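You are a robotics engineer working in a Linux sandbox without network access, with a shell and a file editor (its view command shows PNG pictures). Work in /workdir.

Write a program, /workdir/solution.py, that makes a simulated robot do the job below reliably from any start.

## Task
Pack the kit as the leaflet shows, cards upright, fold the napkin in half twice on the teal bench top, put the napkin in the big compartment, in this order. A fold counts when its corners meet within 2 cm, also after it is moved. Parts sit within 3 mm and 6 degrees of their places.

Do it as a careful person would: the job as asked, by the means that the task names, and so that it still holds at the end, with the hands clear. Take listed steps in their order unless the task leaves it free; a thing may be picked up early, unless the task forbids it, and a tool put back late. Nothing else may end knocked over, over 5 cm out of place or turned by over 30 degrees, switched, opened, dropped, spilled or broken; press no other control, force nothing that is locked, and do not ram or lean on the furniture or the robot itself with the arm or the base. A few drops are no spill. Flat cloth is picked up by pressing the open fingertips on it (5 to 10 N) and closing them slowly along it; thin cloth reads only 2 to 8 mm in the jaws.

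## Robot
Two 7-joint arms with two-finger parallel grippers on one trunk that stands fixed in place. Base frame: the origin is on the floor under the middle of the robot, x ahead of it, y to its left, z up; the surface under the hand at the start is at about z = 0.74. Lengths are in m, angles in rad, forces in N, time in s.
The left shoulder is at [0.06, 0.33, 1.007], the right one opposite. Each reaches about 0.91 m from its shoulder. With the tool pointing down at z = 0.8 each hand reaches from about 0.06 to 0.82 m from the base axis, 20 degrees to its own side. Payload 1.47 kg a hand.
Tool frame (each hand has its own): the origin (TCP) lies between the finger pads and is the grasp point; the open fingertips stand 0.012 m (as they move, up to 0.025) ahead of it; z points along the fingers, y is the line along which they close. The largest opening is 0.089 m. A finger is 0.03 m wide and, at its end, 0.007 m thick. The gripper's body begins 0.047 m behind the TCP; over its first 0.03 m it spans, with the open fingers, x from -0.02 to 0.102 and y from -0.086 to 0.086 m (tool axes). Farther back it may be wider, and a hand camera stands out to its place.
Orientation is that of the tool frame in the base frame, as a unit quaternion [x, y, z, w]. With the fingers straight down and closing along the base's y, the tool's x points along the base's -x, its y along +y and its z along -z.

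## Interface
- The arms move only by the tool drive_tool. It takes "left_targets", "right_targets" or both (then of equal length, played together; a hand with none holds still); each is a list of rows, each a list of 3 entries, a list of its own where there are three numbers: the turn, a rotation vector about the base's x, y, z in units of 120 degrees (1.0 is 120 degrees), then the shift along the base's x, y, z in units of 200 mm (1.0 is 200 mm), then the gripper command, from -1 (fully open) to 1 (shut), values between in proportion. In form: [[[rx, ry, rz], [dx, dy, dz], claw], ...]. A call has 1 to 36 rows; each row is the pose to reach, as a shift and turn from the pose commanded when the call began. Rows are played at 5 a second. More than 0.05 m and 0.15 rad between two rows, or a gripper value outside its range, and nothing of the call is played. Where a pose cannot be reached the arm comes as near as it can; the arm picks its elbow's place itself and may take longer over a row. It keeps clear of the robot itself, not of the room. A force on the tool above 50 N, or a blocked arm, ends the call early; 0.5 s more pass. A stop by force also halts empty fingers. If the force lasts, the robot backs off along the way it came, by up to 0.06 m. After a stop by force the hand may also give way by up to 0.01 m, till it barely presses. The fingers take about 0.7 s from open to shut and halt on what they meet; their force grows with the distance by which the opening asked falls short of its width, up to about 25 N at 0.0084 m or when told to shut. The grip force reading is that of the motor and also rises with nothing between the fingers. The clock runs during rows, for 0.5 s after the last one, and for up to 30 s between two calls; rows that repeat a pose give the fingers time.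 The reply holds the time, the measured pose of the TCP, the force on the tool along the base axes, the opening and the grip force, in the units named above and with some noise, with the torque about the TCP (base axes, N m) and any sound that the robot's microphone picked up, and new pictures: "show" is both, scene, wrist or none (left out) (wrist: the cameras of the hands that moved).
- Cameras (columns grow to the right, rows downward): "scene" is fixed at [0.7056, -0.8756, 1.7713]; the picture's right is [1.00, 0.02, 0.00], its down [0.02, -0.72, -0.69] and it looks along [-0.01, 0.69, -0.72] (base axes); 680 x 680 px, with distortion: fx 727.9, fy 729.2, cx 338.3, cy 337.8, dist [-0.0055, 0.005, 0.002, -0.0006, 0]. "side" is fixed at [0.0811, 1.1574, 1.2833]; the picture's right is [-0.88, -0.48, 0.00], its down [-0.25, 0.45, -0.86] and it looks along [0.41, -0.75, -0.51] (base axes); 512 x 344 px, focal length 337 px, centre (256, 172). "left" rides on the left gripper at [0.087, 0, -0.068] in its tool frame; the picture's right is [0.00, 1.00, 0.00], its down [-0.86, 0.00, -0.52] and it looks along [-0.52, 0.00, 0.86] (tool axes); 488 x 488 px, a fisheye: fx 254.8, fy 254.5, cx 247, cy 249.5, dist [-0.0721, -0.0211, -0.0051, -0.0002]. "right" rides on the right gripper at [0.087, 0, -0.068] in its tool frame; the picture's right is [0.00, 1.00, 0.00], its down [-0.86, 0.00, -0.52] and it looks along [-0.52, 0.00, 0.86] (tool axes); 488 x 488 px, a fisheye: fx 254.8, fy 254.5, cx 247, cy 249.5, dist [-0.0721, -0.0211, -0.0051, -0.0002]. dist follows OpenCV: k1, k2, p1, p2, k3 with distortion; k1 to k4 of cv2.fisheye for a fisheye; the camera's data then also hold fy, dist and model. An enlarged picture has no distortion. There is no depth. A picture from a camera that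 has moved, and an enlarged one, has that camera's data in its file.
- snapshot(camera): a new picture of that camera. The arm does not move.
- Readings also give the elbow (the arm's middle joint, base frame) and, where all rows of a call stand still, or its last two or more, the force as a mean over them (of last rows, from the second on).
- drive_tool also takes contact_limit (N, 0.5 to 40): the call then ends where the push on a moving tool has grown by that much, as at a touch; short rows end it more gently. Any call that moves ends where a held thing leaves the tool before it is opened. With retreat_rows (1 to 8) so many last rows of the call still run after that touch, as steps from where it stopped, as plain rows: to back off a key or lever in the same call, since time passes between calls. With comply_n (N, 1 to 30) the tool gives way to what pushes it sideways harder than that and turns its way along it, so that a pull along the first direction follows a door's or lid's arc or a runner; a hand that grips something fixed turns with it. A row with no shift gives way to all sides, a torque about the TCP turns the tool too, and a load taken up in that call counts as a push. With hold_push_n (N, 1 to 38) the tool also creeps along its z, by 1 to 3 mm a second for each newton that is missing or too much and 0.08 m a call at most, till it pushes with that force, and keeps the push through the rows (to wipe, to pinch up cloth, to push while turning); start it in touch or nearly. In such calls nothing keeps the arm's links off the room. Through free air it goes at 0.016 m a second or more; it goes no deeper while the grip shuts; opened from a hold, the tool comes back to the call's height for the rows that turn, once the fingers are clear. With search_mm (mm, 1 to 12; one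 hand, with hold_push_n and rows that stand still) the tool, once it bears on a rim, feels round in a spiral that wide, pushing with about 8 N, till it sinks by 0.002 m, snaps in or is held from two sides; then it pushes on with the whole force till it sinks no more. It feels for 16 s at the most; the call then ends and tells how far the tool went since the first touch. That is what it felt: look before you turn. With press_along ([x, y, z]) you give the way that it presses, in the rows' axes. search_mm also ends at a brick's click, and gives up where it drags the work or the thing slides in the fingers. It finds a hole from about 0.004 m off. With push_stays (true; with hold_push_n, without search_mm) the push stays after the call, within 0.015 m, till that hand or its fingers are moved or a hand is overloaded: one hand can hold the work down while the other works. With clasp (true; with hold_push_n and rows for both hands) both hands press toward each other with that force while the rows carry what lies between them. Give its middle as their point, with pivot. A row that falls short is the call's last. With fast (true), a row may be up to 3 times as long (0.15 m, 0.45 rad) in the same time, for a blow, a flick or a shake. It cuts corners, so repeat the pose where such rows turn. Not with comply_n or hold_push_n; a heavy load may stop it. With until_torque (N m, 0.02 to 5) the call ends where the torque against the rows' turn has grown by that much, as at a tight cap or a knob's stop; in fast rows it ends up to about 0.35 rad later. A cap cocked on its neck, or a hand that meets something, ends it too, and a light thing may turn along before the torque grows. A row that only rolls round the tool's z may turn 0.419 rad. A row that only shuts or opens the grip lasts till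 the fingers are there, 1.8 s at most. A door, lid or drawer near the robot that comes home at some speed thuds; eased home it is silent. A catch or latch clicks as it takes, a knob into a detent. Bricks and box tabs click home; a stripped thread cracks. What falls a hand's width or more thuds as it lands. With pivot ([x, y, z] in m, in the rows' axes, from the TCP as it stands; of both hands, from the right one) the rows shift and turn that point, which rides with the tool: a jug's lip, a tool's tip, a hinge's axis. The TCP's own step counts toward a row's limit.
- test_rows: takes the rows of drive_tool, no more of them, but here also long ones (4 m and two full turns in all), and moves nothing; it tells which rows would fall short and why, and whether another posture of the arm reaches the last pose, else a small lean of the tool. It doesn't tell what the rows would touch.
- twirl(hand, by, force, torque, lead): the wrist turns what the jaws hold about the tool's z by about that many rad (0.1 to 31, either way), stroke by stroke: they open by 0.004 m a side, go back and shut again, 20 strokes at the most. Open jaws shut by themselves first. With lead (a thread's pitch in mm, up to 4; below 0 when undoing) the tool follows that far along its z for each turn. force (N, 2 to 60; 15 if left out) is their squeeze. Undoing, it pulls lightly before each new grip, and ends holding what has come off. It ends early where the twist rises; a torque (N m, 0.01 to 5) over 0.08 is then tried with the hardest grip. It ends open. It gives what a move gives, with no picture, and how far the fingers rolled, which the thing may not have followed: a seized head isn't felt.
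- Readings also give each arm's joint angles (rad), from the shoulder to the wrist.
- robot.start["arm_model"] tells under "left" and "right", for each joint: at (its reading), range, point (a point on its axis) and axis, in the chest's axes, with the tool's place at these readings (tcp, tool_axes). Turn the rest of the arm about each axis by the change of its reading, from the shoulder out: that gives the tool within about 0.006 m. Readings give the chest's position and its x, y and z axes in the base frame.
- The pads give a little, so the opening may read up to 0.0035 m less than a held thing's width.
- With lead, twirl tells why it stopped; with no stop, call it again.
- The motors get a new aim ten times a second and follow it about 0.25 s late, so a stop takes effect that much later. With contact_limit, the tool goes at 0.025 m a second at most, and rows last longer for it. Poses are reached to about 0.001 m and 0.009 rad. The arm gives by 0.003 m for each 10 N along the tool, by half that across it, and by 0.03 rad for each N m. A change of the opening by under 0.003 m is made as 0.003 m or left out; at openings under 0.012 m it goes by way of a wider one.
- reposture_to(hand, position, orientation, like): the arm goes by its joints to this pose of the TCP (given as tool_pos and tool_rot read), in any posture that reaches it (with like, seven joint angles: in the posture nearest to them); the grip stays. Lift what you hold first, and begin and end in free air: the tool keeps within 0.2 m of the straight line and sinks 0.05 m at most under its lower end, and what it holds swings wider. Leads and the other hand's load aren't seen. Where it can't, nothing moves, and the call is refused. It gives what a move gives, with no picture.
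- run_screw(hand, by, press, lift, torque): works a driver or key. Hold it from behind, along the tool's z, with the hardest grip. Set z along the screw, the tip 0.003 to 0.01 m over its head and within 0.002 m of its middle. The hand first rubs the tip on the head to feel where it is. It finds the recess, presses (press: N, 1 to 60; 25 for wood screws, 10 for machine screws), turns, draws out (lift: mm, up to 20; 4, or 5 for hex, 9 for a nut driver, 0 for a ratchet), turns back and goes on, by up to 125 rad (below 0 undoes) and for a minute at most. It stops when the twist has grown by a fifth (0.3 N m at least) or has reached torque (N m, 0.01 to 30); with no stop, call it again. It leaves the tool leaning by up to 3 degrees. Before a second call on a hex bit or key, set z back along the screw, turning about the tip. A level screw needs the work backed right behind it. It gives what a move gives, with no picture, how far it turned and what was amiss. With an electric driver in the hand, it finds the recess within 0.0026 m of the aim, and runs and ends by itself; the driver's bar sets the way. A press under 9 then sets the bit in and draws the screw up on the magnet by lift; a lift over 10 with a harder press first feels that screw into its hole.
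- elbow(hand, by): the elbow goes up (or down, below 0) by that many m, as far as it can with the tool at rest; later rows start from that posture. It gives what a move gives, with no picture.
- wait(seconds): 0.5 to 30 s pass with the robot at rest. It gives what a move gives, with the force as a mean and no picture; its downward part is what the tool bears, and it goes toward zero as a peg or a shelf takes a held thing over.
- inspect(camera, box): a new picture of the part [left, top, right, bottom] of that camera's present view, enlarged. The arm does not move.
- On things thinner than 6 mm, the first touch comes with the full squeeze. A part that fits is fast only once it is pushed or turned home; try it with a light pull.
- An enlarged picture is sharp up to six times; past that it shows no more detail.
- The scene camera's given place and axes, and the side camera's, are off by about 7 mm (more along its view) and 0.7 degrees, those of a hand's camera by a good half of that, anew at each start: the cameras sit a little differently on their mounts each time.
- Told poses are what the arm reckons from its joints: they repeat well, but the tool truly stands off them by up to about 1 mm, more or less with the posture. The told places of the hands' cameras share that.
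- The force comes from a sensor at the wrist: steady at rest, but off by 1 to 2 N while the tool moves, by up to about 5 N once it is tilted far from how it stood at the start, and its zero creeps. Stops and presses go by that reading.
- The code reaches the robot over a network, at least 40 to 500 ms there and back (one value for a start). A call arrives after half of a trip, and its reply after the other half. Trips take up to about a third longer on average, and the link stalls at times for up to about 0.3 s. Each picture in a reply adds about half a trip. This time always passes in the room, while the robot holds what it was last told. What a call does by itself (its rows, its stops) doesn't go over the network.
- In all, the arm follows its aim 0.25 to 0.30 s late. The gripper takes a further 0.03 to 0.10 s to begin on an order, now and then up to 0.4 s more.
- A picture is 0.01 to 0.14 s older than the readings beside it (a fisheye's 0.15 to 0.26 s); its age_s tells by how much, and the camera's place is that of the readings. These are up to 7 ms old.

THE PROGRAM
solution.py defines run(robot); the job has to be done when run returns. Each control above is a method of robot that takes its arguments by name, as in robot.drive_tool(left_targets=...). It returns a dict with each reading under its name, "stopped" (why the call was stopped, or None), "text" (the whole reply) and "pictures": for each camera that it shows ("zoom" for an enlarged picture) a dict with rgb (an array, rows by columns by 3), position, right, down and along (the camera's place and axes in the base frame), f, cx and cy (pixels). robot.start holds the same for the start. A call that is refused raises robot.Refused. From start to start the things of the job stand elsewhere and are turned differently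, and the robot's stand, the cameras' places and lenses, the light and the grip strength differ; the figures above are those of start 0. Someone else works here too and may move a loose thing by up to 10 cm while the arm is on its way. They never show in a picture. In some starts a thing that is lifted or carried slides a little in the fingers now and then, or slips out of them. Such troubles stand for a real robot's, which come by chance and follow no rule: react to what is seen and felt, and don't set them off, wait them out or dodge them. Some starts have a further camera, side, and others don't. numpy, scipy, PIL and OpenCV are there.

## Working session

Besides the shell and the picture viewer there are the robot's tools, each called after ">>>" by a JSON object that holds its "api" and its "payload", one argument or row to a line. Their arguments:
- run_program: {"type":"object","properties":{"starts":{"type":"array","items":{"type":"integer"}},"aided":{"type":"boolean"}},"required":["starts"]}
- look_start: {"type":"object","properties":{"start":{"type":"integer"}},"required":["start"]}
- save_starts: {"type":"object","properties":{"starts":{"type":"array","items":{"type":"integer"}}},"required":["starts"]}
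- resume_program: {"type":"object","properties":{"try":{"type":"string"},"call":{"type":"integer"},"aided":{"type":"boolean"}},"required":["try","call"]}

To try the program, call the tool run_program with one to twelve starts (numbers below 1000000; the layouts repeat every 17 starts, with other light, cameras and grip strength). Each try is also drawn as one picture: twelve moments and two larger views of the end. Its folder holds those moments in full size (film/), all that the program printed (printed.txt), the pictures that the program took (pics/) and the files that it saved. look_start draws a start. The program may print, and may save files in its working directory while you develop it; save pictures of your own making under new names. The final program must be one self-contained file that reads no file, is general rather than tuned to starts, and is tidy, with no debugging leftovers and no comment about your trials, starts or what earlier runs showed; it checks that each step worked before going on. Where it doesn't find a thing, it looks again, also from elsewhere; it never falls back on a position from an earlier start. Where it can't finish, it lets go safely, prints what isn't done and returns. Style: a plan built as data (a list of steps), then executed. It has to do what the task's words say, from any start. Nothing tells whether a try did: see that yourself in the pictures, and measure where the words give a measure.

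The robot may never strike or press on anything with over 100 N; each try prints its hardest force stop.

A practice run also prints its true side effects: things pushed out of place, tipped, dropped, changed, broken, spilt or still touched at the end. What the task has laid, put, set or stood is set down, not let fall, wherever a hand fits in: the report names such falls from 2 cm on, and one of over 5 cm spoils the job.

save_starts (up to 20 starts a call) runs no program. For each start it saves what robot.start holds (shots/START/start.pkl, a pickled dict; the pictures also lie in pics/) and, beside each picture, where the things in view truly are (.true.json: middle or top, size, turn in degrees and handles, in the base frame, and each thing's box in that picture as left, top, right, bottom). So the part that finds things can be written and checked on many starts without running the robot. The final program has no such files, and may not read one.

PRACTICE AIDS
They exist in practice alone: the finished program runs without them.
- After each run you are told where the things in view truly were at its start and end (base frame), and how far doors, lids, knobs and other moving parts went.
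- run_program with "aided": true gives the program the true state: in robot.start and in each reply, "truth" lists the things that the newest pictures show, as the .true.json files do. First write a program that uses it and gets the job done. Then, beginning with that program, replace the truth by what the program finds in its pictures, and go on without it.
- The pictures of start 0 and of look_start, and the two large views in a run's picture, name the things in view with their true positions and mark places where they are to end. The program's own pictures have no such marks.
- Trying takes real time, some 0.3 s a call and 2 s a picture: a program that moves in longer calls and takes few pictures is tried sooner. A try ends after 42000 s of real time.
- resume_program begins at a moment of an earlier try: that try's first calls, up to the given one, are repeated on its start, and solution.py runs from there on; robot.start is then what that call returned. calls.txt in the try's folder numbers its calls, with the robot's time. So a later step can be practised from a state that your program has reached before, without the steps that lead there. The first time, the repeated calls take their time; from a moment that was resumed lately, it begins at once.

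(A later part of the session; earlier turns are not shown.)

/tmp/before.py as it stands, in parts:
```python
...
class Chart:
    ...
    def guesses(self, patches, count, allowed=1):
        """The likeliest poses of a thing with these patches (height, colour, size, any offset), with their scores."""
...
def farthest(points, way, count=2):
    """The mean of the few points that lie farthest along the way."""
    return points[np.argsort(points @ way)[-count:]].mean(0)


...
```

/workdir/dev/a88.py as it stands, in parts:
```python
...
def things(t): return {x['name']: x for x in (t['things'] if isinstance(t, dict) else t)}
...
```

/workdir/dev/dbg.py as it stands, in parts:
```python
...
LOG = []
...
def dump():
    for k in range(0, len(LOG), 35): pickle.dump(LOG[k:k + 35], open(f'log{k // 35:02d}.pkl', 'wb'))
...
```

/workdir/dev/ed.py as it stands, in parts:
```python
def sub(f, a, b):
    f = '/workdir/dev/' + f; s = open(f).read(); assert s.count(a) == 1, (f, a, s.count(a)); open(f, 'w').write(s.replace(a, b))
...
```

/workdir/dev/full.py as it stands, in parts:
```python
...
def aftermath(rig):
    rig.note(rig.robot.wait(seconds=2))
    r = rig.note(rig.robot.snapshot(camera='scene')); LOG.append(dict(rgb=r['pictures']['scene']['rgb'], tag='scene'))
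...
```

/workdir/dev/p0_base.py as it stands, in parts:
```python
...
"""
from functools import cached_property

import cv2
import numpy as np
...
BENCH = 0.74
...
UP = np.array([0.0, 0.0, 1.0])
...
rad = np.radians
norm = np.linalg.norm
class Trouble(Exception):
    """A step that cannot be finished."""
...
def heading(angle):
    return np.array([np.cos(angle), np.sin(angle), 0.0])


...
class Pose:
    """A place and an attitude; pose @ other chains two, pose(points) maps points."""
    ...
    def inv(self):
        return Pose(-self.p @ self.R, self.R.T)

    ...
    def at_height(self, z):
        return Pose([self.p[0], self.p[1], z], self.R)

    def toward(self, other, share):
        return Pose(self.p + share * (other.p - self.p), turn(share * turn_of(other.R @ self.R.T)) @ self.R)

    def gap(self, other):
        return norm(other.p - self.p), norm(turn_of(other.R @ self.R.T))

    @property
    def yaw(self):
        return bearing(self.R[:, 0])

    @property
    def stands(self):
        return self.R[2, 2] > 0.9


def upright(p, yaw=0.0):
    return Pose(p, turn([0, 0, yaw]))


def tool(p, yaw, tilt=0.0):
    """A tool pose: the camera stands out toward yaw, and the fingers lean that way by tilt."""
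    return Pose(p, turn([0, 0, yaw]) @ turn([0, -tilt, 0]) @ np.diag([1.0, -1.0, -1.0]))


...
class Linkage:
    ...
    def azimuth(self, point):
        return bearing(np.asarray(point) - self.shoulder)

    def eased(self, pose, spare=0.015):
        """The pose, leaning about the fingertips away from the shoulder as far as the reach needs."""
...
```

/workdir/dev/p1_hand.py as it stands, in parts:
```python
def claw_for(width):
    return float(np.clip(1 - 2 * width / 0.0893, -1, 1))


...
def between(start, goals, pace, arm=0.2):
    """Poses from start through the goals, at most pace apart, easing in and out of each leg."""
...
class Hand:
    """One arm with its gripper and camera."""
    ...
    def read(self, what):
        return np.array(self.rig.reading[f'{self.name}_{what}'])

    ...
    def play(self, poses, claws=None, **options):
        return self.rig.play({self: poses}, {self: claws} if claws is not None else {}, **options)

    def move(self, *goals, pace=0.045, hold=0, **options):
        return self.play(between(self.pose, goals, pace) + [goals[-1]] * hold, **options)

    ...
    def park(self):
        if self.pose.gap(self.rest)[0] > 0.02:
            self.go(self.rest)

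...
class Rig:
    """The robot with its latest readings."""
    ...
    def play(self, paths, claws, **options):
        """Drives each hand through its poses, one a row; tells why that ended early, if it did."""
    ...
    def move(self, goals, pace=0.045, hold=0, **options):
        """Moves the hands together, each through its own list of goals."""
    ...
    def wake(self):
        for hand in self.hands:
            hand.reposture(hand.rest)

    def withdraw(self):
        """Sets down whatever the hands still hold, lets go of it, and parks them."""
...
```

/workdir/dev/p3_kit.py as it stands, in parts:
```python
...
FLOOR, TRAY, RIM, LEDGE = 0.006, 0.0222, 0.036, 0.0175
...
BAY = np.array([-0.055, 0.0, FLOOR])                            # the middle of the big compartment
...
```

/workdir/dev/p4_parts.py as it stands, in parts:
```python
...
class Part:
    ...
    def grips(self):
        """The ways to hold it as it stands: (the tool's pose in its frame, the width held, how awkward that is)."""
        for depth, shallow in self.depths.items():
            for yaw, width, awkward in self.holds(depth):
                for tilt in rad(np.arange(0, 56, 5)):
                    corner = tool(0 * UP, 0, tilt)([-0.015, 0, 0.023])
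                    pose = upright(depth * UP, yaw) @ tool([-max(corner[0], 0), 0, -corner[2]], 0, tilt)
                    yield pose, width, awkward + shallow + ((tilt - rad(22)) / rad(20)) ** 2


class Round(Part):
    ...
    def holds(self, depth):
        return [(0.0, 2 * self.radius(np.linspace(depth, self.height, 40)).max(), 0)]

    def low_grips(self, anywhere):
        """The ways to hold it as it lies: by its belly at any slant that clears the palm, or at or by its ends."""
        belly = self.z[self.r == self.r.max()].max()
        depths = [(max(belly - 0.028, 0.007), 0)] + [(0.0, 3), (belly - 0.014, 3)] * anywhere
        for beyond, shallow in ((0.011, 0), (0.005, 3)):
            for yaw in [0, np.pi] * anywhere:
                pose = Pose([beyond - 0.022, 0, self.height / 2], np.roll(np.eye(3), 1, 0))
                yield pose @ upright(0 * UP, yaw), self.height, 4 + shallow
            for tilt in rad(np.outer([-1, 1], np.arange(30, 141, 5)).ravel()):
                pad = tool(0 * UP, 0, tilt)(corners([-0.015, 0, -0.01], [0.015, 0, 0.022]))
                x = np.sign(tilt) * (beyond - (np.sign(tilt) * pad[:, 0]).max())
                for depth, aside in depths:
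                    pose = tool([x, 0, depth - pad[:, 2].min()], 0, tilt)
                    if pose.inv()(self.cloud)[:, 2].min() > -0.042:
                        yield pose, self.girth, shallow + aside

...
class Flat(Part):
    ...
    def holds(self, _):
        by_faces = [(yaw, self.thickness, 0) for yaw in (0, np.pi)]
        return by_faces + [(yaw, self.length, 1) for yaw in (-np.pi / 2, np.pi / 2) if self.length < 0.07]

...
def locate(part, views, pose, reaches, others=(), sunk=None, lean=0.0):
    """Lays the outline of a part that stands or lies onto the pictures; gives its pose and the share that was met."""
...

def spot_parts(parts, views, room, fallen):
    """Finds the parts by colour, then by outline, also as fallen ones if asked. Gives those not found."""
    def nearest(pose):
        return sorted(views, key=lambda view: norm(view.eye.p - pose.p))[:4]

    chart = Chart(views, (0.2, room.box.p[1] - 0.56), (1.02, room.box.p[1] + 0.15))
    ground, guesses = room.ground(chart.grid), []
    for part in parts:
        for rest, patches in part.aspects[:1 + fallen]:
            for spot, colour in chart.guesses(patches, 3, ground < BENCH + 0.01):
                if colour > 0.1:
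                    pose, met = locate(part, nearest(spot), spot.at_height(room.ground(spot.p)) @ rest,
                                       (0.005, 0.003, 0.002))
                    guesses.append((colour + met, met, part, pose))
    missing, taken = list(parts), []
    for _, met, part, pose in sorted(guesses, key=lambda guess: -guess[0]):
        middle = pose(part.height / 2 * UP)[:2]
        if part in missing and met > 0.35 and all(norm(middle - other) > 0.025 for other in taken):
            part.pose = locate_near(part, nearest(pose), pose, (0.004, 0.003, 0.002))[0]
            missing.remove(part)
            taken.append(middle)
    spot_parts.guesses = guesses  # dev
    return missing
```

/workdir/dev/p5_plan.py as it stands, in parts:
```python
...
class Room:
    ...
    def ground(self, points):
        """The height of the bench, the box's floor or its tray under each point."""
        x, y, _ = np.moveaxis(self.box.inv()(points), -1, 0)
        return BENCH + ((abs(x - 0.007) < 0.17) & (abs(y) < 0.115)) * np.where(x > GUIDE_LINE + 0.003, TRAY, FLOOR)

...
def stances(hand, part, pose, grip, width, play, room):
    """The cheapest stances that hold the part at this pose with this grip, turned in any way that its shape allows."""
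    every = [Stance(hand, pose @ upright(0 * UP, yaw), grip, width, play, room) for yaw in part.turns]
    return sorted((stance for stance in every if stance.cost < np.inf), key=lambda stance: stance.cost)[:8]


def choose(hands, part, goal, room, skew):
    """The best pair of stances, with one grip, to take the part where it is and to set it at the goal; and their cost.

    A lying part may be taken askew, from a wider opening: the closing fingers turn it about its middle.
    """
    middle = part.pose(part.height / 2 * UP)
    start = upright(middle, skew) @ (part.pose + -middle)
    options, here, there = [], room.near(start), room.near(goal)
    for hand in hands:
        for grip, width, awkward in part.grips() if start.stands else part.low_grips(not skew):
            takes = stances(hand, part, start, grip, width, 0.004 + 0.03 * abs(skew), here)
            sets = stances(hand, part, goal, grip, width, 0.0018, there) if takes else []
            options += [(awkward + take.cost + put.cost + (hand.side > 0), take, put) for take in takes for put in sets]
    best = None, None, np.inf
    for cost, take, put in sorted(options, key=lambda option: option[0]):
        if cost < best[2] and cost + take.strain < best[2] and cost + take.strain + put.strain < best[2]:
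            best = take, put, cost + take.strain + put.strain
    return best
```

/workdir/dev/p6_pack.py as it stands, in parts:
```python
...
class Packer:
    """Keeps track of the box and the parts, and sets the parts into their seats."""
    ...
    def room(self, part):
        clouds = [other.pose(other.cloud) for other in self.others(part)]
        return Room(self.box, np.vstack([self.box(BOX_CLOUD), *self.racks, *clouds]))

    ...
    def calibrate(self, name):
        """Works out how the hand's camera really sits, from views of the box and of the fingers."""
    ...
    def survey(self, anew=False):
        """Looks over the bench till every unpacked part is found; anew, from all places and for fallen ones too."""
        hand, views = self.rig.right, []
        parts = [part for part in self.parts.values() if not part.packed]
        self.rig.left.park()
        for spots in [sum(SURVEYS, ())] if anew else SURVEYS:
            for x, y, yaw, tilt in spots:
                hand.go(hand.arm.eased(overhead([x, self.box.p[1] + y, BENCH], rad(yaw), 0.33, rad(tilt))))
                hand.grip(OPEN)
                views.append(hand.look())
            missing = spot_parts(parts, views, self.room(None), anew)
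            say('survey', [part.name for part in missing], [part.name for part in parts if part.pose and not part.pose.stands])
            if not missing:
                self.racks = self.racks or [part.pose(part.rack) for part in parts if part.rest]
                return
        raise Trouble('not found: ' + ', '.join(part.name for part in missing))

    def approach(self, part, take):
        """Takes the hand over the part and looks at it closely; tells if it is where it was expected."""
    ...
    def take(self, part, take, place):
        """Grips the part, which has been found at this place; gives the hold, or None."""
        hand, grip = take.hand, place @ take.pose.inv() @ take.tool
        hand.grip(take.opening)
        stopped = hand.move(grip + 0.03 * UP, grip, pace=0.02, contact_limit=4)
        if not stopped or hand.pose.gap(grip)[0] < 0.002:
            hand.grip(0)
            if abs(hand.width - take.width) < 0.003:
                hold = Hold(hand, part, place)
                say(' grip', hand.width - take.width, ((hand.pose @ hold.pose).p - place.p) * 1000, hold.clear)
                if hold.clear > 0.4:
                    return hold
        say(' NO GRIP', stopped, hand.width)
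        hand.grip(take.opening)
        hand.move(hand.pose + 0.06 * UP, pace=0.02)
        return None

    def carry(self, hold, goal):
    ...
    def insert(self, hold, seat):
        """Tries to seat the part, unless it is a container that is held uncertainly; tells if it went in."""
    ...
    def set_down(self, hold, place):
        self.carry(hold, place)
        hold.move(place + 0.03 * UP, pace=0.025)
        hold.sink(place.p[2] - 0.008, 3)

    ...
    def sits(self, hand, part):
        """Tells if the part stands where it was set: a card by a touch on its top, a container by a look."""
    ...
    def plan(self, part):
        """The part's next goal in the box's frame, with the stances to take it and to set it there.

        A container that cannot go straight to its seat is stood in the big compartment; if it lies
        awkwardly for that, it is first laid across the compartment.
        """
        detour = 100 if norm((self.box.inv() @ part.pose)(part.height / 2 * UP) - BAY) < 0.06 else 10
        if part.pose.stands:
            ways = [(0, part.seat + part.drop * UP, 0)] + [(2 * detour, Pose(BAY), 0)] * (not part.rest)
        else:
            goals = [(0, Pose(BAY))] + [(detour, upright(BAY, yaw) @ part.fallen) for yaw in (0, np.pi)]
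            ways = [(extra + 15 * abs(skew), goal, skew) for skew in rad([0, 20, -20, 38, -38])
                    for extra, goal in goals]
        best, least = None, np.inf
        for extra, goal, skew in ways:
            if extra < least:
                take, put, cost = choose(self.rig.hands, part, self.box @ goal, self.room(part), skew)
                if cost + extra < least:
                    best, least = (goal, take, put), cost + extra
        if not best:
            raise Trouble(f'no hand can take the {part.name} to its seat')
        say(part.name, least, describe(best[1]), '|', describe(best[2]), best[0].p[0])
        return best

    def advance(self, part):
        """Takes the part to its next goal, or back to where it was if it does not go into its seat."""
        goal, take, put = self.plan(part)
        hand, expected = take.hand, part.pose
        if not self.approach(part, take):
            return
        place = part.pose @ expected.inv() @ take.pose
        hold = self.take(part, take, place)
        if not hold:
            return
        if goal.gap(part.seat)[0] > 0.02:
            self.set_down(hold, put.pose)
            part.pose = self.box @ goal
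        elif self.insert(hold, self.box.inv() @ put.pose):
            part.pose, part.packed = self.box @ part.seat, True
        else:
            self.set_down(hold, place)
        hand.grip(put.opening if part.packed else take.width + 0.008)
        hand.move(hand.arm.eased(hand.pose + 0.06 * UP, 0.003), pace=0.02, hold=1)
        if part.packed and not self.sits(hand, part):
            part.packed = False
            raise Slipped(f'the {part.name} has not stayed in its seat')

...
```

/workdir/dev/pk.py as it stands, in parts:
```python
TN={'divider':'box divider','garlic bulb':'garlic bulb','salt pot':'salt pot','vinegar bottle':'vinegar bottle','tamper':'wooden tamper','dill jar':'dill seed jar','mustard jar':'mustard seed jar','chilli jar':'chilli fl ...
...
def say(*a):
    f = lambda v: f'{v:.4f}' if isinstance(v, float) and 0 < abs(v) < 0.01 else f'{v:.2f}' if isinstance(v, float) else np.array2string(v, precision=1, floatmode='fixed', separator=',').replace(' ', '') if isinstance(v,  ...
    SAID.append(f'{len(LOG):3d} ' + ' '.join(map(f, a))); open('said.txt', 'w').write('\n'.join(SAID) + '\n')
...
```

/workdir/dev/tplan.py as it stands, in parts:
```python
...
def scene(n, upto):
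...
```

```bash
cd /workdir && cat dev/ed.py && python3 - <<'E'
import sys; sys.path.insert(0,'dev')
from ed import *
sub('p4_parts.py', '''                    yield pose, width, awkward + shallow + ((tilt - rad(22)) / rad(20)) ** 2
''', '''                    yield pose, width, awkward + shallow + ((tilt - rad(22)) / rad(20)) ** 2
''')
sub('p4_parts.py', '''    def low_grips(self, anywhere):
''', '''    def far_grips(self):
        """The ways to catch it as it stands with just the upper corners of the fingertips, which reach farthest."""
        height = max(self.depths) + 0.015
        for tilt in rad([50, 55, 60]):
            for beyond, shallow in ((0.009, 0), (0.004, 3)):
                pose = tool([beyond, 0, height], 0, tilt) @ Pose([-0.015, 0, -0.022])
                yield pose, self.holds(height - 0.007)[0][1], shallow

    def low_grips(self, anywhere):
''')
sub('p4_parts.py', '''def spot_parts(parts, views, room, fallen):
    """Finds the parts by colour, then by outline, also as fallen ones if asked. Gives those not found."""
''', '''def spot_parts(parts, views, room, fallen):
    """Finds the unpacked parts by colour, then by outline, also as fallen ones if asked. Gives those not found."""
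''')
sub('p4_parts.py', '''    for part in parts:
        for rest, patches in part.aspects[:1 + fallen]:
            for spot, colour in chart.guesses(patches, 3, ground < BENCH + 0.01):
                if colour > 0.1:
                    pose, met = locate(part, nearest(spot), spot.at_height(room.ground(spot.p)) @ rest,
                                       (0.005, 0.003, 0.002))
                    guesses.append((colour + met, met, part, pose))
    missing, taken = list(parts), []
''', '''    missing, taken = [part for part in parts if not part.packed], [part.pose.p[:2] for part in parts if part.packed]
    for part, level in product(missing, (0, TRAY)[:1 + fallen]):
        for rest, patches in part.aspects[:1 + fallen]:
            raised = [(height + level, *patch) for height, *patch in patches]
            for spot, colour in chart.guesses(raised, 3, abs(ground - BENCH - level) < 0.01):
                if colour > 0.1:
                    pose, met = locate(part, nearest(spot), spot.at_height(room.ground(spot.p)) @ rest,
                                       (0.005, 0.003, 0.002))
                    guesses.append((colour + met, met, part, pose))
''')
sub('p0_base.py', 'from functools import cached_property\n', 'from functools import cached_property\nfrom itertools import product\n')
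sub('p5_plan.py', 'def choose(hands, part, goal, room, skew):', 'def choose(hands, part, grips, goal, room, skew):')
sub('p5_plan.py', '''    for hand in hands:
        for grip, width, awkward in part.grips() if start.stands else part.low_grips(not skew):
            takes = stances(hand, part, start, grip, width, 0.004 + 0.03 * abs(skew), here)
            sets = stances(hand, part, goal, grip, width, 0.0018, there) if takes else []
            options += [(awkward + take.cost + put.cost + (hand.side > 0), take, put) for take in takes for put in sets]
''', '''    for hand, (grip, width, awkward) in product(hands, grips):
        takes = stances(hand, part, start, grip, width, 0.004 + 0.03 * abs(skew), here)
        sets = stances(hand, part, goal, grip, width, 0.0018, there) if takes else []
        options += [(awkward + take.cost + put.cost + (hand.side > 0), take, put) for take in takes for put in sets]
''')
sub('p6_pack.py', '''        parts = [part for part in self.parts.values() if not part.packed]
        self.rig.left.park()
''', '''        parts = list(self.parts.values())
        self.rig.left.park()
''')
sub('p6_pack.py', '''        A container that cannot go straight to its seat is stood in the big compartment; if it lies
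        awkwardly for that, it is first laid across the compartment.
''', '''        A container that cannot go straight to its seat is stood in the big compartment, or nearer if it is
        all but out of reach; if it lies awkwardly for standing up, it is first laid across the compartment.
''')
sub('p6_pack.py', '''            ways = [(0, part.seat + part.drop * UP, 0)] + [(2 * detour, Pose(BAY), 0)] * (not part.rest)
        else:
            goals = [(0, Pose(BAY))] + [(detour, upright(BAY, yaw) @ part.fallen) for yaw in (0, np.pi)]
            ways = [(extra + 15 * abs(skew), goal, skew) for skew in rad([0, 20, -20, 38, -38])
                    for extra, goal in goals]
        best, least = None, np.inf
        for extra, goal, skew in ways:
            if extra < least:
                take, put, cost = choose(self.rig.hands, part, self.box @ goal, self.room(part), skew)
''', '''            ways = [(0, part.grips(), part.seat + part.drop * UP, 0)]
            if not part.rest:
                nearer = self.box.inv() @ (part.pose + -0.04 * heading(self.rig.right.arm.azimuth(part.pose.p)))
                ways += [(2 * detour, part.grips(), Pose(BAY), 0), (30, part.far_grips(), nearer, 0)]
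        else:
            goals = [(0, Pose(BAY))] + [(detour, upright(BAY, yaw) @ part.fallen) for yaw in (0, np.pi)]
            ways = [(extra + 15 * abs(skew), part.low_grips(not skew), goal, skew)
                    for skew in rad([0, 20, -20, 38, -38]) for extra, goal in goals]
        best, least = None, np.inf
        for extra, grips, goal, skew in ways:
            if extra < least:
                take, put, cost = choose(self.rig.hands, part, grips, self.box @ goal, self.room(part), skew)
''')
s = open('dev/p6_pack.py').read()
s = s[:s.index('    def advance(self, part):')] + '''    def advance(self, part, goal, take, put):
        """Takes the part to its goal, or back if it does not go into its seat; tells if it was left in its seat."""
        hand, expected = take.hand, part.pose
        if not self.approach(part, take):
            return False
        place = part.pose @ expected.inv() @ take.pose
        hold, seated = self.take(part, take, place), False
        if not hold:
            return False
        if goal.gap(part.seat)[0] > 0.02:
            self.set_down(hold, put.pose)
            part.pose = self.box @ goal
        elif self.insert(hold, self.box.inv() @ put.pose):
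            seated = True
        else:
            self.set_down(hold, place)
        hand.grip(put.opening if seated else take.width + 0.008)
        hand.rise()
        return seated

    def confirm(self, hand, part):
        """Counts the part as packed if it stands in its seat under the hand, and else looks for it."""
        part.pose = self.box @ part.seat
        part.packed = norm((hand.pose.p - part.pose.p)[:2]) < 0.08 and self.sits(hand, part)
        if not part.packed:
            self.survey(anew=True)

    def pack(self, name):
        part = self.parts[name]
        for _ in range(10):
            goal, take, put = self.plan(part)
            try:
                if self.advance(part, goal, take, put):
                    self.confirm(take.hand, part)
            except Slipped as slipped:
                print(f'Looking again: {slipped}.')
                take.hand.rise()
                self.confirm(take.hand, part)
            if part.packed:
                return
        raise Trouble(f'the {name} cannot be packed')
'''
open('dev/p6_pack.py','w').write(s)
sub('p6_pack.py', '''        hand.move(hand.pose + 0.06 * UP, pace=0.02)
        return None
''', '''        hand.rise()
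        return None
''')
sub('p1_hand.py', '''    @property
    def wound(self):
''', '''    def rise(self):
        self.move(self.arm.eased(self.pose + 0.06 * UP, 0.003), pace=0.02, hold=1)

    @property
    def wound(self):
''')
E
cat > dev/drops.py <<'E'
ARM = [None]
_travel = Hand.travel
def travel(self, stations, pace=0.045):
    if ARM[0] is None or pace != 0.035: return _travel(self, stations, pace)
    share, ARM[0] = ARM[0], None
    path = [self.arm.eased(p, 0.004) for p in between(self.pose, stations, pace)]; path += path[-1:] * 4; r = int(share * (len(path) - 2)); w = claw_for(self.width + 0.01)
    say(' DROP', r, len(path) - 4, (path[r].p - BENCH * UP) * 1000)
    self.play(path[:r + 2] + [path[r + 1]] * 3, [1] * r + [w] * 5); self.grip(0); return 'left the tool'
_survey = Packer.survey
def survey(self, anew=False):
    try: _survey(self, anew)
    finally:
        if anew:
            T = {}
            for l in LOG[-8:]: T.update(things(l))
            LOG[-1]['box'] = (self.box.p, self.box.R); LOG[-1]['packed'] = [p.name for p in self.parts.values() if p.packed]; LOG[-1]['parts'] = list(self.parts)
            for k, p in enumerate([p for p in self.parts.values() if not p.packed]):
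                t = T.get(TN[p.name])
                if t is None: say('  TRUE', p.name, 'unseen'); continue
                e = np.array(t['centre']) - p.pose(p.height / 2 * UP)
                if k == 0 or t['tilt'] > 12 or norm(e) > 0.006: say('  TRUE', p.name, self.box.inv()(t['centre']) * 1000, 'tilt', t['tilt'], 'err', e * 1000)
Packer.survey = survey
DROPPED = lambda part: not part.rest
def run(robot):
    rig = Rig(robot); pk = Packer(rig)
    try:
        rig.wake(); pk.calibrate('left'); pk.calibrate('right'); pk.survey()
        rng = np.random.default_rng(int(abs(rig.right.fix[0]) * 1e6))
        for name in list(pk.parts):
            say('==', name, round(rig.reading['clock'])); ARM[0] = rng.uniform(0.1, 1) if DROPPED(pk.parts[name]) else None
            try: pk.pack(name)
            except (Trouble, robot.Refused) as e:
                print('TROUBLE', name, e); say('TROUBLE', e); aftermath(rig); rig.withdraw(); del pk.parts[name]
                for n in list(pk.parts):
                    if 'not found' in str(e) and n in str(e): break
                else: continue
                break
    finally: dump()
_print = print
def print(*a):
    if 'Looking' not in a[0]: _print(*a)
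DROPPED = lambda part: part.name != 'divider'
E
./b.sh dev/pk.py dev/full.py dev/drops.py; cd dev; OMP_NUM_THREADS=1 python3 - <<'E'
from mc_move import *
for n,k,xy in ((8,2,(0.954,-0.355)),(5,7,(0.955,-0.31)),(15,5,(0.95,-0.185)),(16,7,(0.948,-0.436))):
    rig, pk = scene(n, k); part = list(pk.parts.values())[k]; part.pose = upright([*xy, BENCH])
    try: pk.plan(part); print(LAST[-1])
    except Trouble as e: print(e)
E
```

```text
def sub(f, a, b):
    f = '/workdir/dev/' + f; s = open(f).read(); assert s.count(a) == 1, (f, a, s.count(a)); open(f, 'w').write(s.replace(a, b))
def cut(f, a, z, b):
    """replace from a up to (not including) z"""
    f = '/workdir/dev/' + f; s = open(f).read(); assert s.count(a) == 1, (f, a, s.count(a)); i = s.index(a); j = s.index(z, i + 1) if z else len(s); open(f, 'w').write(s[:i] + b + s[j:])
('salt pot', np.float64(39.70754829191486), 'r w40 sw2 t50 r0 j[2, 37, 1, 11, -4]', '|', 'r w40 sw-29 t50 r0 j[-32, 55, -16, 17, 62]', np.float64(0.26901933411495516))
('chilli jar', np.float64(39.22220527470067), 'r w29 sw-1 t50 r0 j[-2, 37, -1, 11, 3]', '|', 'r w29 sw29 t50 r0 j[31, 54, 16, 18, -62]', np.float64(0.31072136541638806))
no hand can take the dill jar to its seat
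('chilli jar', np.float64(39.346944489231504), 'r w29 sw7 t50 r0 j[9, 38, 5, 12, -17]', '|', 'r w29 sw-34 t50 r0 j[-31, 50, -19, 24, 68]', np.float64(0.3073182287948095))
```

>>> {"api": "run_program", "payload": {
  "starts": [129,130,131,132,133,134,135,136],
  "aided": true
}}

```text
start 129: the program ran to its end; ended at 676 s after 413 calls; force stops 0; side effects: none; picture: runs/100_start129/film.png
truly, at the start (base frame, m): gift box middle [0.581, -0.028, 0.758], turned -92.0 degrees; dill seed jar middle [0.396, -0.299, 0.773], turned -117.0 degrees; mustard seed jar middle [0.856, -0.261, 0.773], turned -14.0 degrees; chilli flake jar middle [0.62, -0.314, 0.773], turned -172.0 degrees; peppercorn jar middle [0.504, -0.462, 0.773], turned 13.0 degrees; garlic bulb middle [0.366, -0.386, 0.766], turned 112.0 degrees; salt pot middle [0.938, -0.289, 0.769], turned 136.0 degrees; vinegar bottle middle [0.519, -0.307, 0.793], turned 26.0 degrees; wooden tamper middle [0.593, -0.395, 0.785], turned 179.0 degrees; box divider middle [0.584, -0.208, 0.767], turned 2.0 degrees; gift card middle [0.754, -0.201, 0.773], turned 2.0 degrees; kit price ticket middle [0.703, -0.38, 0.769], turned -73.0 degrees; napkin middle [0.604, 0.291, 0.742], its own corners [[0.468, 0.461, 0.741], [0.435, 0.157, 0.741], [0.739, 0.117, 0.741], [0.774, 0.43, 0.741]], 92% lying open; teal bench top top [0.613, 0.09, 0.74], turned -90.0 degrees; big compartment top [0.526, -0.025, 0.746], turned -92.0 degrees; divider rack middle [0.639, -0.206, 0.748], turned 2.0 degrees
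truly, at the end (base frame, m): gift box middle [0.582, -0.028, 0.758], turned -92.0 degrees; dill seed jar middle [0.673, 0.048, 0.779], turned -80.0 degrees; mustard seed jar middle [0.671, -0.004, 0.779], turned 14.0 degrees; chilli flake jar middle [0.67, -0.057, 0.779], turned -145.0 degrees; peppercorn jar middle [0.667, -0.111, 0.779], turned 51.0 degrees; garlic bulb middle [0.728, 0.046, 0.772], turned 176.0 degrees; salt pot middle [0.726, -0.007, 0.775], turned 114.0 degrees; vinegar bottle middle [0.724, -0.061, 0.799], turned 44.0 degrees; wooden tamper middle [0.723, -0.113, 0.791], turned -144.0 degrees; box divider middle [0.637, -0.029, 0.769], turned 88.0 degrees; gift card middle [0.411, 0.016, 0.773], turned 88.0 degrees; kit price ticket middle [0.406, -0.078, 0.769], turned -93.0 degrees; napkin middle [0.604, 0.291, 0.742], its own corners [[0.468, 0.461, 0.741], [0.435, 0.157, 0.741], [0.739, 0.117, 0.741], [0.774, 0.43, 0.741]], 92% lying open; teal bench top top [0.613, 0.09, 0.74], turned -90.0 degrees; big compartment top [0.526, -0.025, 0.746], turned -92.0 degrees; divider rack middle [0.639, -0.207, 0.748], turned 2.0 degrees

start 130: the program ran to its end; ended at 685 s after 454 calls; force stops 0; side effects: none; picture: runs/100_start130/film.png
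truly, at the start (base frame, m): gift box middle [0.576, -0.142, 0.758], turned -85.0 degrees; dill seed jar middle [0.677, -0.525, 0.773], turned -157.0 degrees; mustard seed jar middle [0.644, -0.418, 0.773], turned -173.0 degrees; chilli flake jar middle [0.866, -0.337, 0.773], turned 50.0 degrees; peppercorn jar middle [0.528, -0.514, 0.773], turned -112.0 degrees; garlic bulb middle [0.704, -0.415, 0.766], turned -147.0 degrees; salt pot middle [0.507, -0.441, 0.769], turned 86.0 degrees; vinegar bottle middle [0.365, -0.49, 0.793], turned 17.0 degrees; wooden tamper middle [0.354, -0.382, 0.785], turned -50.0 degrees; box divider middle [0.55, -0.344, 0.767], turned -1.0 degrees; gift card middle [0.72, -0.345, 0.773], turned -1.0 degrees; kit price ticket middle [0.855, -0.428, 0.769], turned -71.0 degrees; napkin middle [0.594, 0.24, 0.742], its own corners [[0.439, 0.393, 0.741], [0.442, 0.087, 0.741], [0.749, 0.084, 0.741], [0.745, 0.399, 0.741]], 92% lying open; teal bench top top [0.613, -0.01, 0.74], turned -90.0 degrees; big compartment top [0.52, -0.147, 0.746], turned -85.0 degrees; divider rack middle [0.605, -0.345, 0.748], turned -1.0 degrees
truly, at the end (base frame, m): gift box middle [0.576, -0.143, 0.758], turned -85.0 degrees; dill seed jar middle [0.657, -0.055, 0.779], turned -112.0 degrees; mustard seed jar middle [0.663, -0.108, 0.779], turned 8.0 degrees; chilli flake jar middle [0.667, -0.161, 0.779], turned 105.0 degrees; peppercorn jar middle [0.673, -0.214, 0.779], turned -77.0 degrees; garlic bulb middle [0.711, -0.051, 0.772], turned -176.0 degrees; salt pot middle [0.718, -0.103, 0.775], turned 116.0 degrees; vinegar bottle middle [0.722, -0.157, 0.799], turned 62.0 degrees; wooden tamper middle [0.727, -0.21, 0.791], turned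 6.0 degrees; box divider middle [0.631, -0.138, 0.769], turned 95.0 degrees; gift card middle [0.403, -0.123, 0.773], turned 95.0 degrees; kit price ticket middle [0.411, -0.216, 0.769], turned -85.0 degrees; napkin middle [0.594, 0.24, 0.742], its own corners [[0.439, 0.393, 0.741], [0.442, 0.087, 0.741], [0.749, 0.084, 0.741], [0.745, 0.399, 0.741]], 92% lying open; teal bench top top [0.613, -0.01, 0.74], turned -90.0 degrees; big compartment top [0.521, -0.148, 0.746], turned -85.0 degrees; divider rack middle [0.605, -0.347, 0.748], turned -1.0 degrees

start 131: the program ran to its end; ended at 711 s after 471 calls; force stops 0; side effects: none; picture: runs/100_start131/film.png
truly, at the start (base frame, m): gift box middle [0.631, -0.054, 0.758], turned -89.0 degrees; dill seed jar middle [0.807, -0.435, 0.773], turned -137.0 degrees; mustard seed jar middle [0.908, -0.223, 0.773], turned 74.0 degrees; chilli flake jar middle [0.334, -0.267, 0.773], turned 25.0 degrees; peppercorn jar middle [0.466, -0.315, 0.773], turned -101.0 degrees; garlic bulb middle [0.705, -0.31, 0.766], turned 104.0 degrees; salt pot middle [0.536, -0.286, 0.769], turned 152.0 degrees; vinegar bottle middle [0.376, -0.092, 0.793], turned -84.0 degrees; wooden tamper middle [0.669, -0.374, 0.785], turned 114.0 degrees; box divider middle [0.573, -0.215, 0.767], turned 0.0 degrees; gift card middle [0.743, -0.214, 0.773], turned 0.0 degrees; kit price ticket middle [0.845, -0.301, 0.769], turned -64.0 degrees; napkin middle [0.639, 0.336, 0.742], its own corners [[0.456, 0.455, 0.741], [0.521, 0.155, 0.741], [0.823, 0.214, 0.741], [0.756, 0.522, 0.741]], 92% lying open; teal bench top top [0.613, 0.09, 0.74], turned -90.0 degrees; big compartment top [0.575, -0.054, 0.746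], turned -89.0 degrees; cup tread middle [0.488, -0.81, 0.746], turned -90.0 degrees
truly, at the end (base frame, m): gift box middle [0.631, -0.053, 0.758], turned -89.0 degrees; dill seed jar middle [0.717, 0.028, 0.779], turned -95.0 degrees; mustard seed jar middle [0.718, -0.025, 0.779], turned 35.0 degrees; chilli flake jar middle [0.72, -0.078, 0.779], turned 47.0 degrees; peppercorn jar middle [0.72, -0.132, 0.779], turned -90.0 degrees; garlic bulb middle [0.773, 0.027, 0.772], turned 153.0 degrees; salt pot middle [0.775, -0.024, 0.775], turned 162.0 degrees; vinegar bottle middle [0.775, -0.077, 0.799], turned -23.0 degrees; wooden tamper middle [0.775, -0.131, 0.791], turned 145.0 degrees; box divider middle [0.686, -0.052, 0.769], turned 91.0 degrees; gift card middle [0.456, -0.019, 0.773], turned 91.0 degrees; kit price ticket middle [0.457, -0.114, 0.769], turned -89.0 degrees; napkin middle [0.639, 0.336, 0.742], its own corners [[0.456, 0.455, 0.741], [0.521, 0.155, 0.741], [0.823, 0.214, 0.741], [0.756, 0.522, 0.741]], 92% lying open; teal bench top top [0.613, 0.09, 0.74], turned -90.0 degrees; big compartment top [0.575, -0.054, 0.746], turned -89.0 degrees; divider rack middle [0.628, -0.215, 0.748], turned 0.0 degrees

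start 132: the program ran to its end; ended at 744 s after 385 calls; force stops 0; side effects: none; picture: runs/100_start132/film.png
truly, at the start (base frame, m): gift box middle [0.539, -0.045, 0.758], turned -94.0 degrees; dill seed jar middle [0.846, -0.418, 0.773], turned -64.0 degrees; mustard seed jar middle [0.859, -0.278, 0.773], turned 66.0 degrees; chilli flake jar middle [0.42, -0.447, 0.773], turned 81.0 degrees; peppercorn jar middle [0.653, -0.426, 0.773], turned 119.0 degrees; garlic bulb middle [0.432, -0.336, 0.766], turned 50.0 degrees; salt pot middle [0.341, -0.279, 0.769], turned -44.0 degrees; vinegar bottle middle [0.591, -0.415, 0.793], turned -179.0 degrees; wooden tamper middle [0.747, -0.411, 0.785], turned 158.0 degrees; box divider middle [0.546, -0.238, 0.767], turned 6.0 degrees; gift card middle [0.715, -0.22, 0.773], turned 6.0 degrees; kit price ticket middle [0.669, -0.351, 0.769], turned -52.0 degrees; napkin middle [0.547, 0.282, 0.742], its own corners [[0.361, 0.395, 0.741], [0.434, 0.098, 0.741], [0.734, 0.166, 0.741], [0.658, 0.471, 0.741]], 92% lying open; teal bench top top [0.613, 0.09, 0.74], turned -90.0 degrees; big compartment top [0.483, -0.041, 0.746], turned -94.0 degrees; cup tread middle [0.488, -0.81, 0.746], turned -90.0 degrees
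truly, at the end (base frame, m): gift box middle [0.54, -0.044, 0.758], turned -94.0 degrees; dill seed jar middle [0.634, 0.03, 0.779], turned -38.0 degrees; mustard seed jar middle [0.631, -0.022, 0.779], turned 73.0 degrees; chilli flake jar middle [0.628, -0.075, 0.779], turned 127.0 degrees; peppercorn jar middle [0.624, -0.129, 0.779], turned 146.0 degrees; garlic bulb middle [0.689, 0.026, 0.772], turned 102.0 degrees; salt pot middle [0.686, -0.027, 0.775], turned -6.0 degrees; vinegar bottle middle [0.682, -0.079, 0.799], turned -144.0 degrees; wooden tamper middle [0.679, -0.132, 0.791], turned -165.0 degrees; box divider middle [0.595, -0.047, 0.769], turned 86.0 degrees; gift card middle [0.37, 0.002, 0.773], turned 86.0 degrees; kit price ticket middle [0.363, -0.091, 0.769], turned -94.0 degrees; napkin middle [0.547, 0.282, 0.742], its own corners [[0.361, 0.395, 0.741], [0.434, 0.098, 0.741], [0.734, 0.166, 0.741], [0.658, 0.471, 0.741]], 92% lying open; teal bench top top [0.613, 0.09, 0.74], turned -90.0 degrees; big compartment top [0.485, -0.041, 0.746], turned -94.0 degrees; divider rack middle [0.6, -0.231, 0.748], turned 6.0 degrees

start 133: the program ran to its end; ended at 630 s after 409 calls; force stops 0; side effects: none; picture: runs/100_start133/film.png
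truly, at the start (base frame, m): gift box middle [0.596, -0.058, 0.758], turned -92.0 degrees; dill seed jar middle [0.568, -0.393, 0.773], turned 87.0 degrees; mustard seed jar middle [0.349, -0.262, 0.773], turned 153.0 degrees; chilli flake jar middle [0.718, -0.356, 0.773], turned -125.0 degrees; peppercorn jar middle [0.459, -0.272, 0.773], turned 100.0 degrees; garlic bulb middle [0.634, -0.376, 0.766], turned -5.0 degrees; salt pot middle [0.63, -0.299, 0.769], turned -148.0 degrees; vinegar bottle middle [0.804, -0.395, 0.793], turned -172.0 degrees; wooden tamper middle [0.383, -0.347, 0.785], turned -41.0 degrees; box divider middle [0.573, -0.215, 0.767], turned 0.0 degrees; gift card middle [0.743, -0.214, 0.773], turned 0.0 degrees; kit price ticket middle [0.859, -0.208, 0.769], turned -95.0 degrees; napkin middle [0.635, 0.311, 0.742], its own corners [[0.459, 0.44, 0.741], [0.507, 0.137, 0.741], [0.812, 0.179, 0.741], [0.762, 0.49, 0.741]], 93% lying open; teal bench top top [0.613, 0.09, 0.74], turned -90.0 degrees; big compartment top [0.54, -0.056, 0.746], turned -92.0 degrees; divider rack middle [0.628, -0.215, 0.748], turned 0.0 degrees
truly, at the end (base frame, m): gift box middle [0.596, -0.058, 0.758], turned -92.0 degrees; dill seed jar middle [0.688, 0.018, 0.779], turned 145.0 degrees; mustard seed jar middle [0.686, -0.035, 0.779], turned 141.0 degrees; chilli flake jar middle [0.684, -0.088, 0.779], turned -106.0 degrees; peppercorn jar middle [0.682, -0.142, 0.779], turned 109.0 degrees; garlic bulb middle [0.742, 0.016, 0.772], turned -44.0 degrees; salt pot middle [0.741, -0.036, 0.775], turned -131.0 degrees; vinegar bottle middle [0.738, -0.091, 0.799], turned -144.0 degrees; wooden tamper middle [0.738, -0.144, 0.791], turned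 -3.0 degrees; box divider middle [0.652, -0.06, 0.769], turned 88.0 degrees; gift card middle [0.424, -0.016, 0.773], turned 88.0 degrees; kit price ticket middle [0.422, -0.11, 0.769], turned -92.0 degrees; napkin middle [0.635, 0.311, 0.742], its own corners [[0.459, 0.44, 0.741], [0.507, 0.137, 0.741], [0.812, 0.179, 0.741], [0.762, 0.49, 0.741]], 93% lying open; teal bench top top [0.613, 0.09, 0.74], turned -90.0 degrees; big compartment top [0.54, -0.056, 0.746], turned -92.0 degrees; divider rack middle [0.628, -0.216, 0.748], turned 0.0 degrees

start 134: the program ran to its end; ended at 879 s after 559 calls; force stops 0; side effects: none; picture: runs/100_start134/film.png
truly, at the start (base frame, m): gift box middle [0.616, -0.059, 0.758], turned -90.0 degrees; dill seed jar middle [0.904, -0.138, 0.773], turned -79.0 degrees; mustard seed jar middle [0.374, -0.208, 0.773], turned -154.0 degrees; chilli flake jar middle [0.464, -0.326, 0.773], turned -51.0 degrees; peppercorn jar middle [0.669, -0.356, 0.773], turned 107.0 degrees; garlic bulb middle [0.55, -0.31, 0.766], turned -27.0 degrees; salt pot middle [0.635, -0.285, 0.769], turned 35.0 degrees; vinegar bottle middle [0.533, -0.427, 0.793], turned -173.0 degrees; wooden tamper middle [0.32, -0.292, 0.785], turned 84.0 degrees; box divider middle [0.544, -0.213, 0.767], turned -1.0 degrees; gift card middle [0.714, -0.215, 0.773], turned -1.0 degrees; kit price ticket middle [0.731, -0.381, 0.769], turned -96.0 degrees; napkin middle [0.559, 0.305, 0.742], its own corners [[0.377, 0.425, 0.741], [0.44, 0.125, 0.741], [0.742, 0.182, 0.741], [0.677, 0.49, 0.741]], 93% lying open; teal bench top top [0.613, 0.09, 0.74], turned -90.0 degrees; big compartment top [0.56, -0.058, 0.746], turned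 -90.0 degrees; divider rack middle [0.599, -0.213, 0.748], turned -1.0 degrees
truly, at the end (base frame, m): gift box middle [0.619, -0.058, 0.758], turned -90.0 degrees; dill seed jar middle [0.709, 0.021, 0.779], turned 166.0 degrees; mustard seed jar middle [0.709, -0.032, 0.779], turned -84.0 degrees; chilli flake jar middle [0.708, -0.085, 0.779], turned -41.0 degrees; peppercorn jar middle [0.708, -0.138, 0.779], turned 117.0 degrees; garlic bulb middle [0.763, 0.021, 0.772], turned -20.0 degrees; salt pot middle [0.764, -0.032, 0.775], turned 55.0 degrees; vinegar bottle middle [0.763, -0.085, 0.799], turned -154.0 degrees; wooden tamper middle [0.764, -0.138, 0.791], turned 119.0 degrees; box divider middle [0.675, -0.058, 0.769], turned 90.0 degrees; gift card middle [0.446, -0.021, 0.773], turned 90.0 degrees; kit price ticket middle [0.445, -0.116, 0.769], turned -90.0 degrees; napkin middle [0.559, 0.305, 0.742], its own corners [[0.377, 0.425, 0.741], [0.44, 0.125, 0.741], [0.742, 0.182, 0.741], [0.677, 0.49, 0.741]], 93% lying open; teal bench top top [0.613, 0.09, 0.74], turned -90.0 degrees; big compartment top [0.563, -0.058, 0.746], turned -90.0 degrees; divider rack middle [0.599, -0.211, 0.748], turned -1.0 degrees

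start 135: the program ran to its end; ended at 671 s after 411 calls; force stops 0; side effects: none; picture: runs/100_start135/film.png
truly, at the start (base frame, m): gift box middle [0.621, -0.134, 0.758], turned -94.0 degrees; dill seed jar middle [0.443, -0.386, 0.773], turned 58.0 degrees; mustard seed jar middle [0.481, -0.544, 0.773], turned 55.0 degrees; chilli flake jar middle [0.851, -0.415, 0.773], turned 173.0 degrees; peppercorn jar middle [0.49, -0.447, 0.773], turned 52.0 degrees; garlic bulb middle [0.681, -0.391, 0.766], turned 88.0 degrees; salt pot middle [0.313, -0.372, 0.769], turned 44.0 degrees; vinegar bottle middle [0.824, -0.316, 0.793], turned -100.0 degrees; wooden tamper middle [0.642, -0.473, 0.785], turned 61.0 degrees; box divider middle [0.528, -0.31, 0.767], turned 1.0 degrees; gift card middle [0.698, -0.305, 0.773], turned 1.0 degrees; kit price ticket middle [0.743, -0.399, 0.769], turned -82.0 degrees; napkin middle [0.617, 0.219, 0.742], its own corners [[0.451, 0.359, 0.741], [0.478, 0.054, 0.741], [0.784, 0.075, 0.741], [0.756, 0.389, 0.741]], 93% lying open; teal bench top top [0.613, -0.01, 0.74], turned -90.0 degrees; big compartment top [0.565, -0.13, 0.746], turned -94.0 degrees; divider rack middle [0.583, -0.308, 0.748], turned 1.0 degrees
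truly, at the end (base frame, m): gift box middle [0.622, -0.133, 0.758], turned -94.0 degrees; dill seed jar middle [0.717, -0.059, 0.779], turned 84.0 degrees; mustard seed jar middle [0.713, -0.112, 0.779], turned 101.0 degrees; chilli flake jar middle [0.709, -0.164, 0.779], turned -140.0 degrees; peppercorn jar middle [0.706, -0.217, 0.779], turned 78.0 degrees; garlic bulb middle [0.771, -0.062, 0.772], turned 112.0 degrees; salt pot middle [0.769, -0.117, 0.775], turned 110.0 degrees; vinegar bottle middle [0.765, -0.169, 0.799], turned -83.0 degrees; wooden tamper middle [0.761, -0.222, 0.791], turned 98.0 degrees; box divider middle [0.677, -0.137, 0.769], turned 86.0 degrees; gift card middle [0.454, -0.086, 0.773], turned 86.0 degrees; kit price ticket middle [0.444, -0.179, 0.769], turned -94.0 degrees; napkin middle [0.617, 0.219, 0.742], its own corners [[0.451, 0.359, 0.741], [0.478, 0.054, 0.741], [0.784, 0.075, 0.741], [0.756, 0.389, 0.741]], 93% lying open; teal bench top top [0.613, -0.01, 0.74], turned -90.0 degrees; big compartment top [0.566, -0.13, 0.746], turned -94.0 degrees; divider rack middle [0.583, -0.307, 0.748], turned 1.0 degrees

start 136: the program ran to its end; ended at 931 s after 552 calls; force stops 0; side effects: none; picture: runs/100_start136/film.png
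truly, at the start (base frame, m): gift box middle [0.646, 0.063, 0.758], turned -89.0 degrees; dill seed jar middle [0.852, -0.324, 0.773], turned 113.0 degrees; mustard seed jar middle [0.646, -0.214, 0.773], turned -30.0 degrees; chilli flake jar middle [0.743, -0.319, 0.773], turned -59.0 degrees; peppercorn jar middle [0.513, -0.295, 0.773], turned 111.0 degrees; garlic bulb middle [0.748, -0.182, 0.766], turned 120.0 degrees; salt pot middle [0.579, -0.267, 0.769], turned -10.0 degrees; vinegar bottle middle [0.74, -0.253, 0.793], turned 151.0 degrees; wooden tamper middle [0.379, -0.115, 0.785], turned -33.0 degrees; box divider middle [0.63, -0.123, 0.767], turned 0.0 degrees; gift card middle [0.8, -0.122, 0.773], turned 0.0 degrees; kit price ticket middle [0.899, -0.119, 0.769], turned -76.0 degrees; napkin middle [0.617, 0.405, 0.742], its own corners [[0.417, 0.49, 0.741], [0.532, 0.207, 0.741], [0.819, 0.317, 0.741], [0.7, 0.608, 0.741]], 93% lying open; teal bench top top [0.663, 0.19, 0.74], turned -90.0 degrees; big compartment top [0.59, 0.062, 0.746], turned -89.0 degrees; cup tread middle [0.538, -0.71, 0.746], turned -90.0 degrees
truly, at the end (base frame, m): gift box middle [0.646, 0.065, 0.758], turned -89.0 degrees; dill seed jar middle [0.733, 0.146, 0.779], turned 125.0 degrees; mustard seed jar middle [0.735, 0.093, 0.779], turned -49.0 degrees; chilli flake jar middle [0.736, 0.041, 0.779], turned -27.0 degrees; peppercorn jar middle [0.736, -0.013, 0.779], turned 112.0 degrees; garlic bulb middle [0.787, 0.146, 0.772], turned 146.0 degrees; salt pot middle [0.789, 0.094, 0.775], turned -10.0 degrees; vinegar bottle middle [0.791, 0.041, 0.799], turned 142.0 degrees; wooden tamper middle [0.792, -0.012, 0.791], turned -62.0 degrees; box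 divider middle [0.702, 0.066, 0.769], turned 91.0 degrees; gift card middle [0.645, -0.021, 0.768], turned 54.0 degrees; kit price ticket middle [0.474, 0.003, 0.769], turned -89.0 degrees; napkin middle [0.617, 0.405, 0.742], its own corners [[0.417, 0.49, 0.741], [0.532, 0.207, 0.741], [0.819, 0.317, 0.741], [0.7, 0.608, 0.741]], 93% lying open; teal bench top top [0.663, 0.19, 0.74], turned -90.0 degrees; big compartment top [0.59, 0.064, 0.746], turned -89.0 degrees; divider rack middle [0.685, -0.124, 0.748], turned 0.0 degrees
TROUBLE gift card no hand can take the gift card to its seat
```

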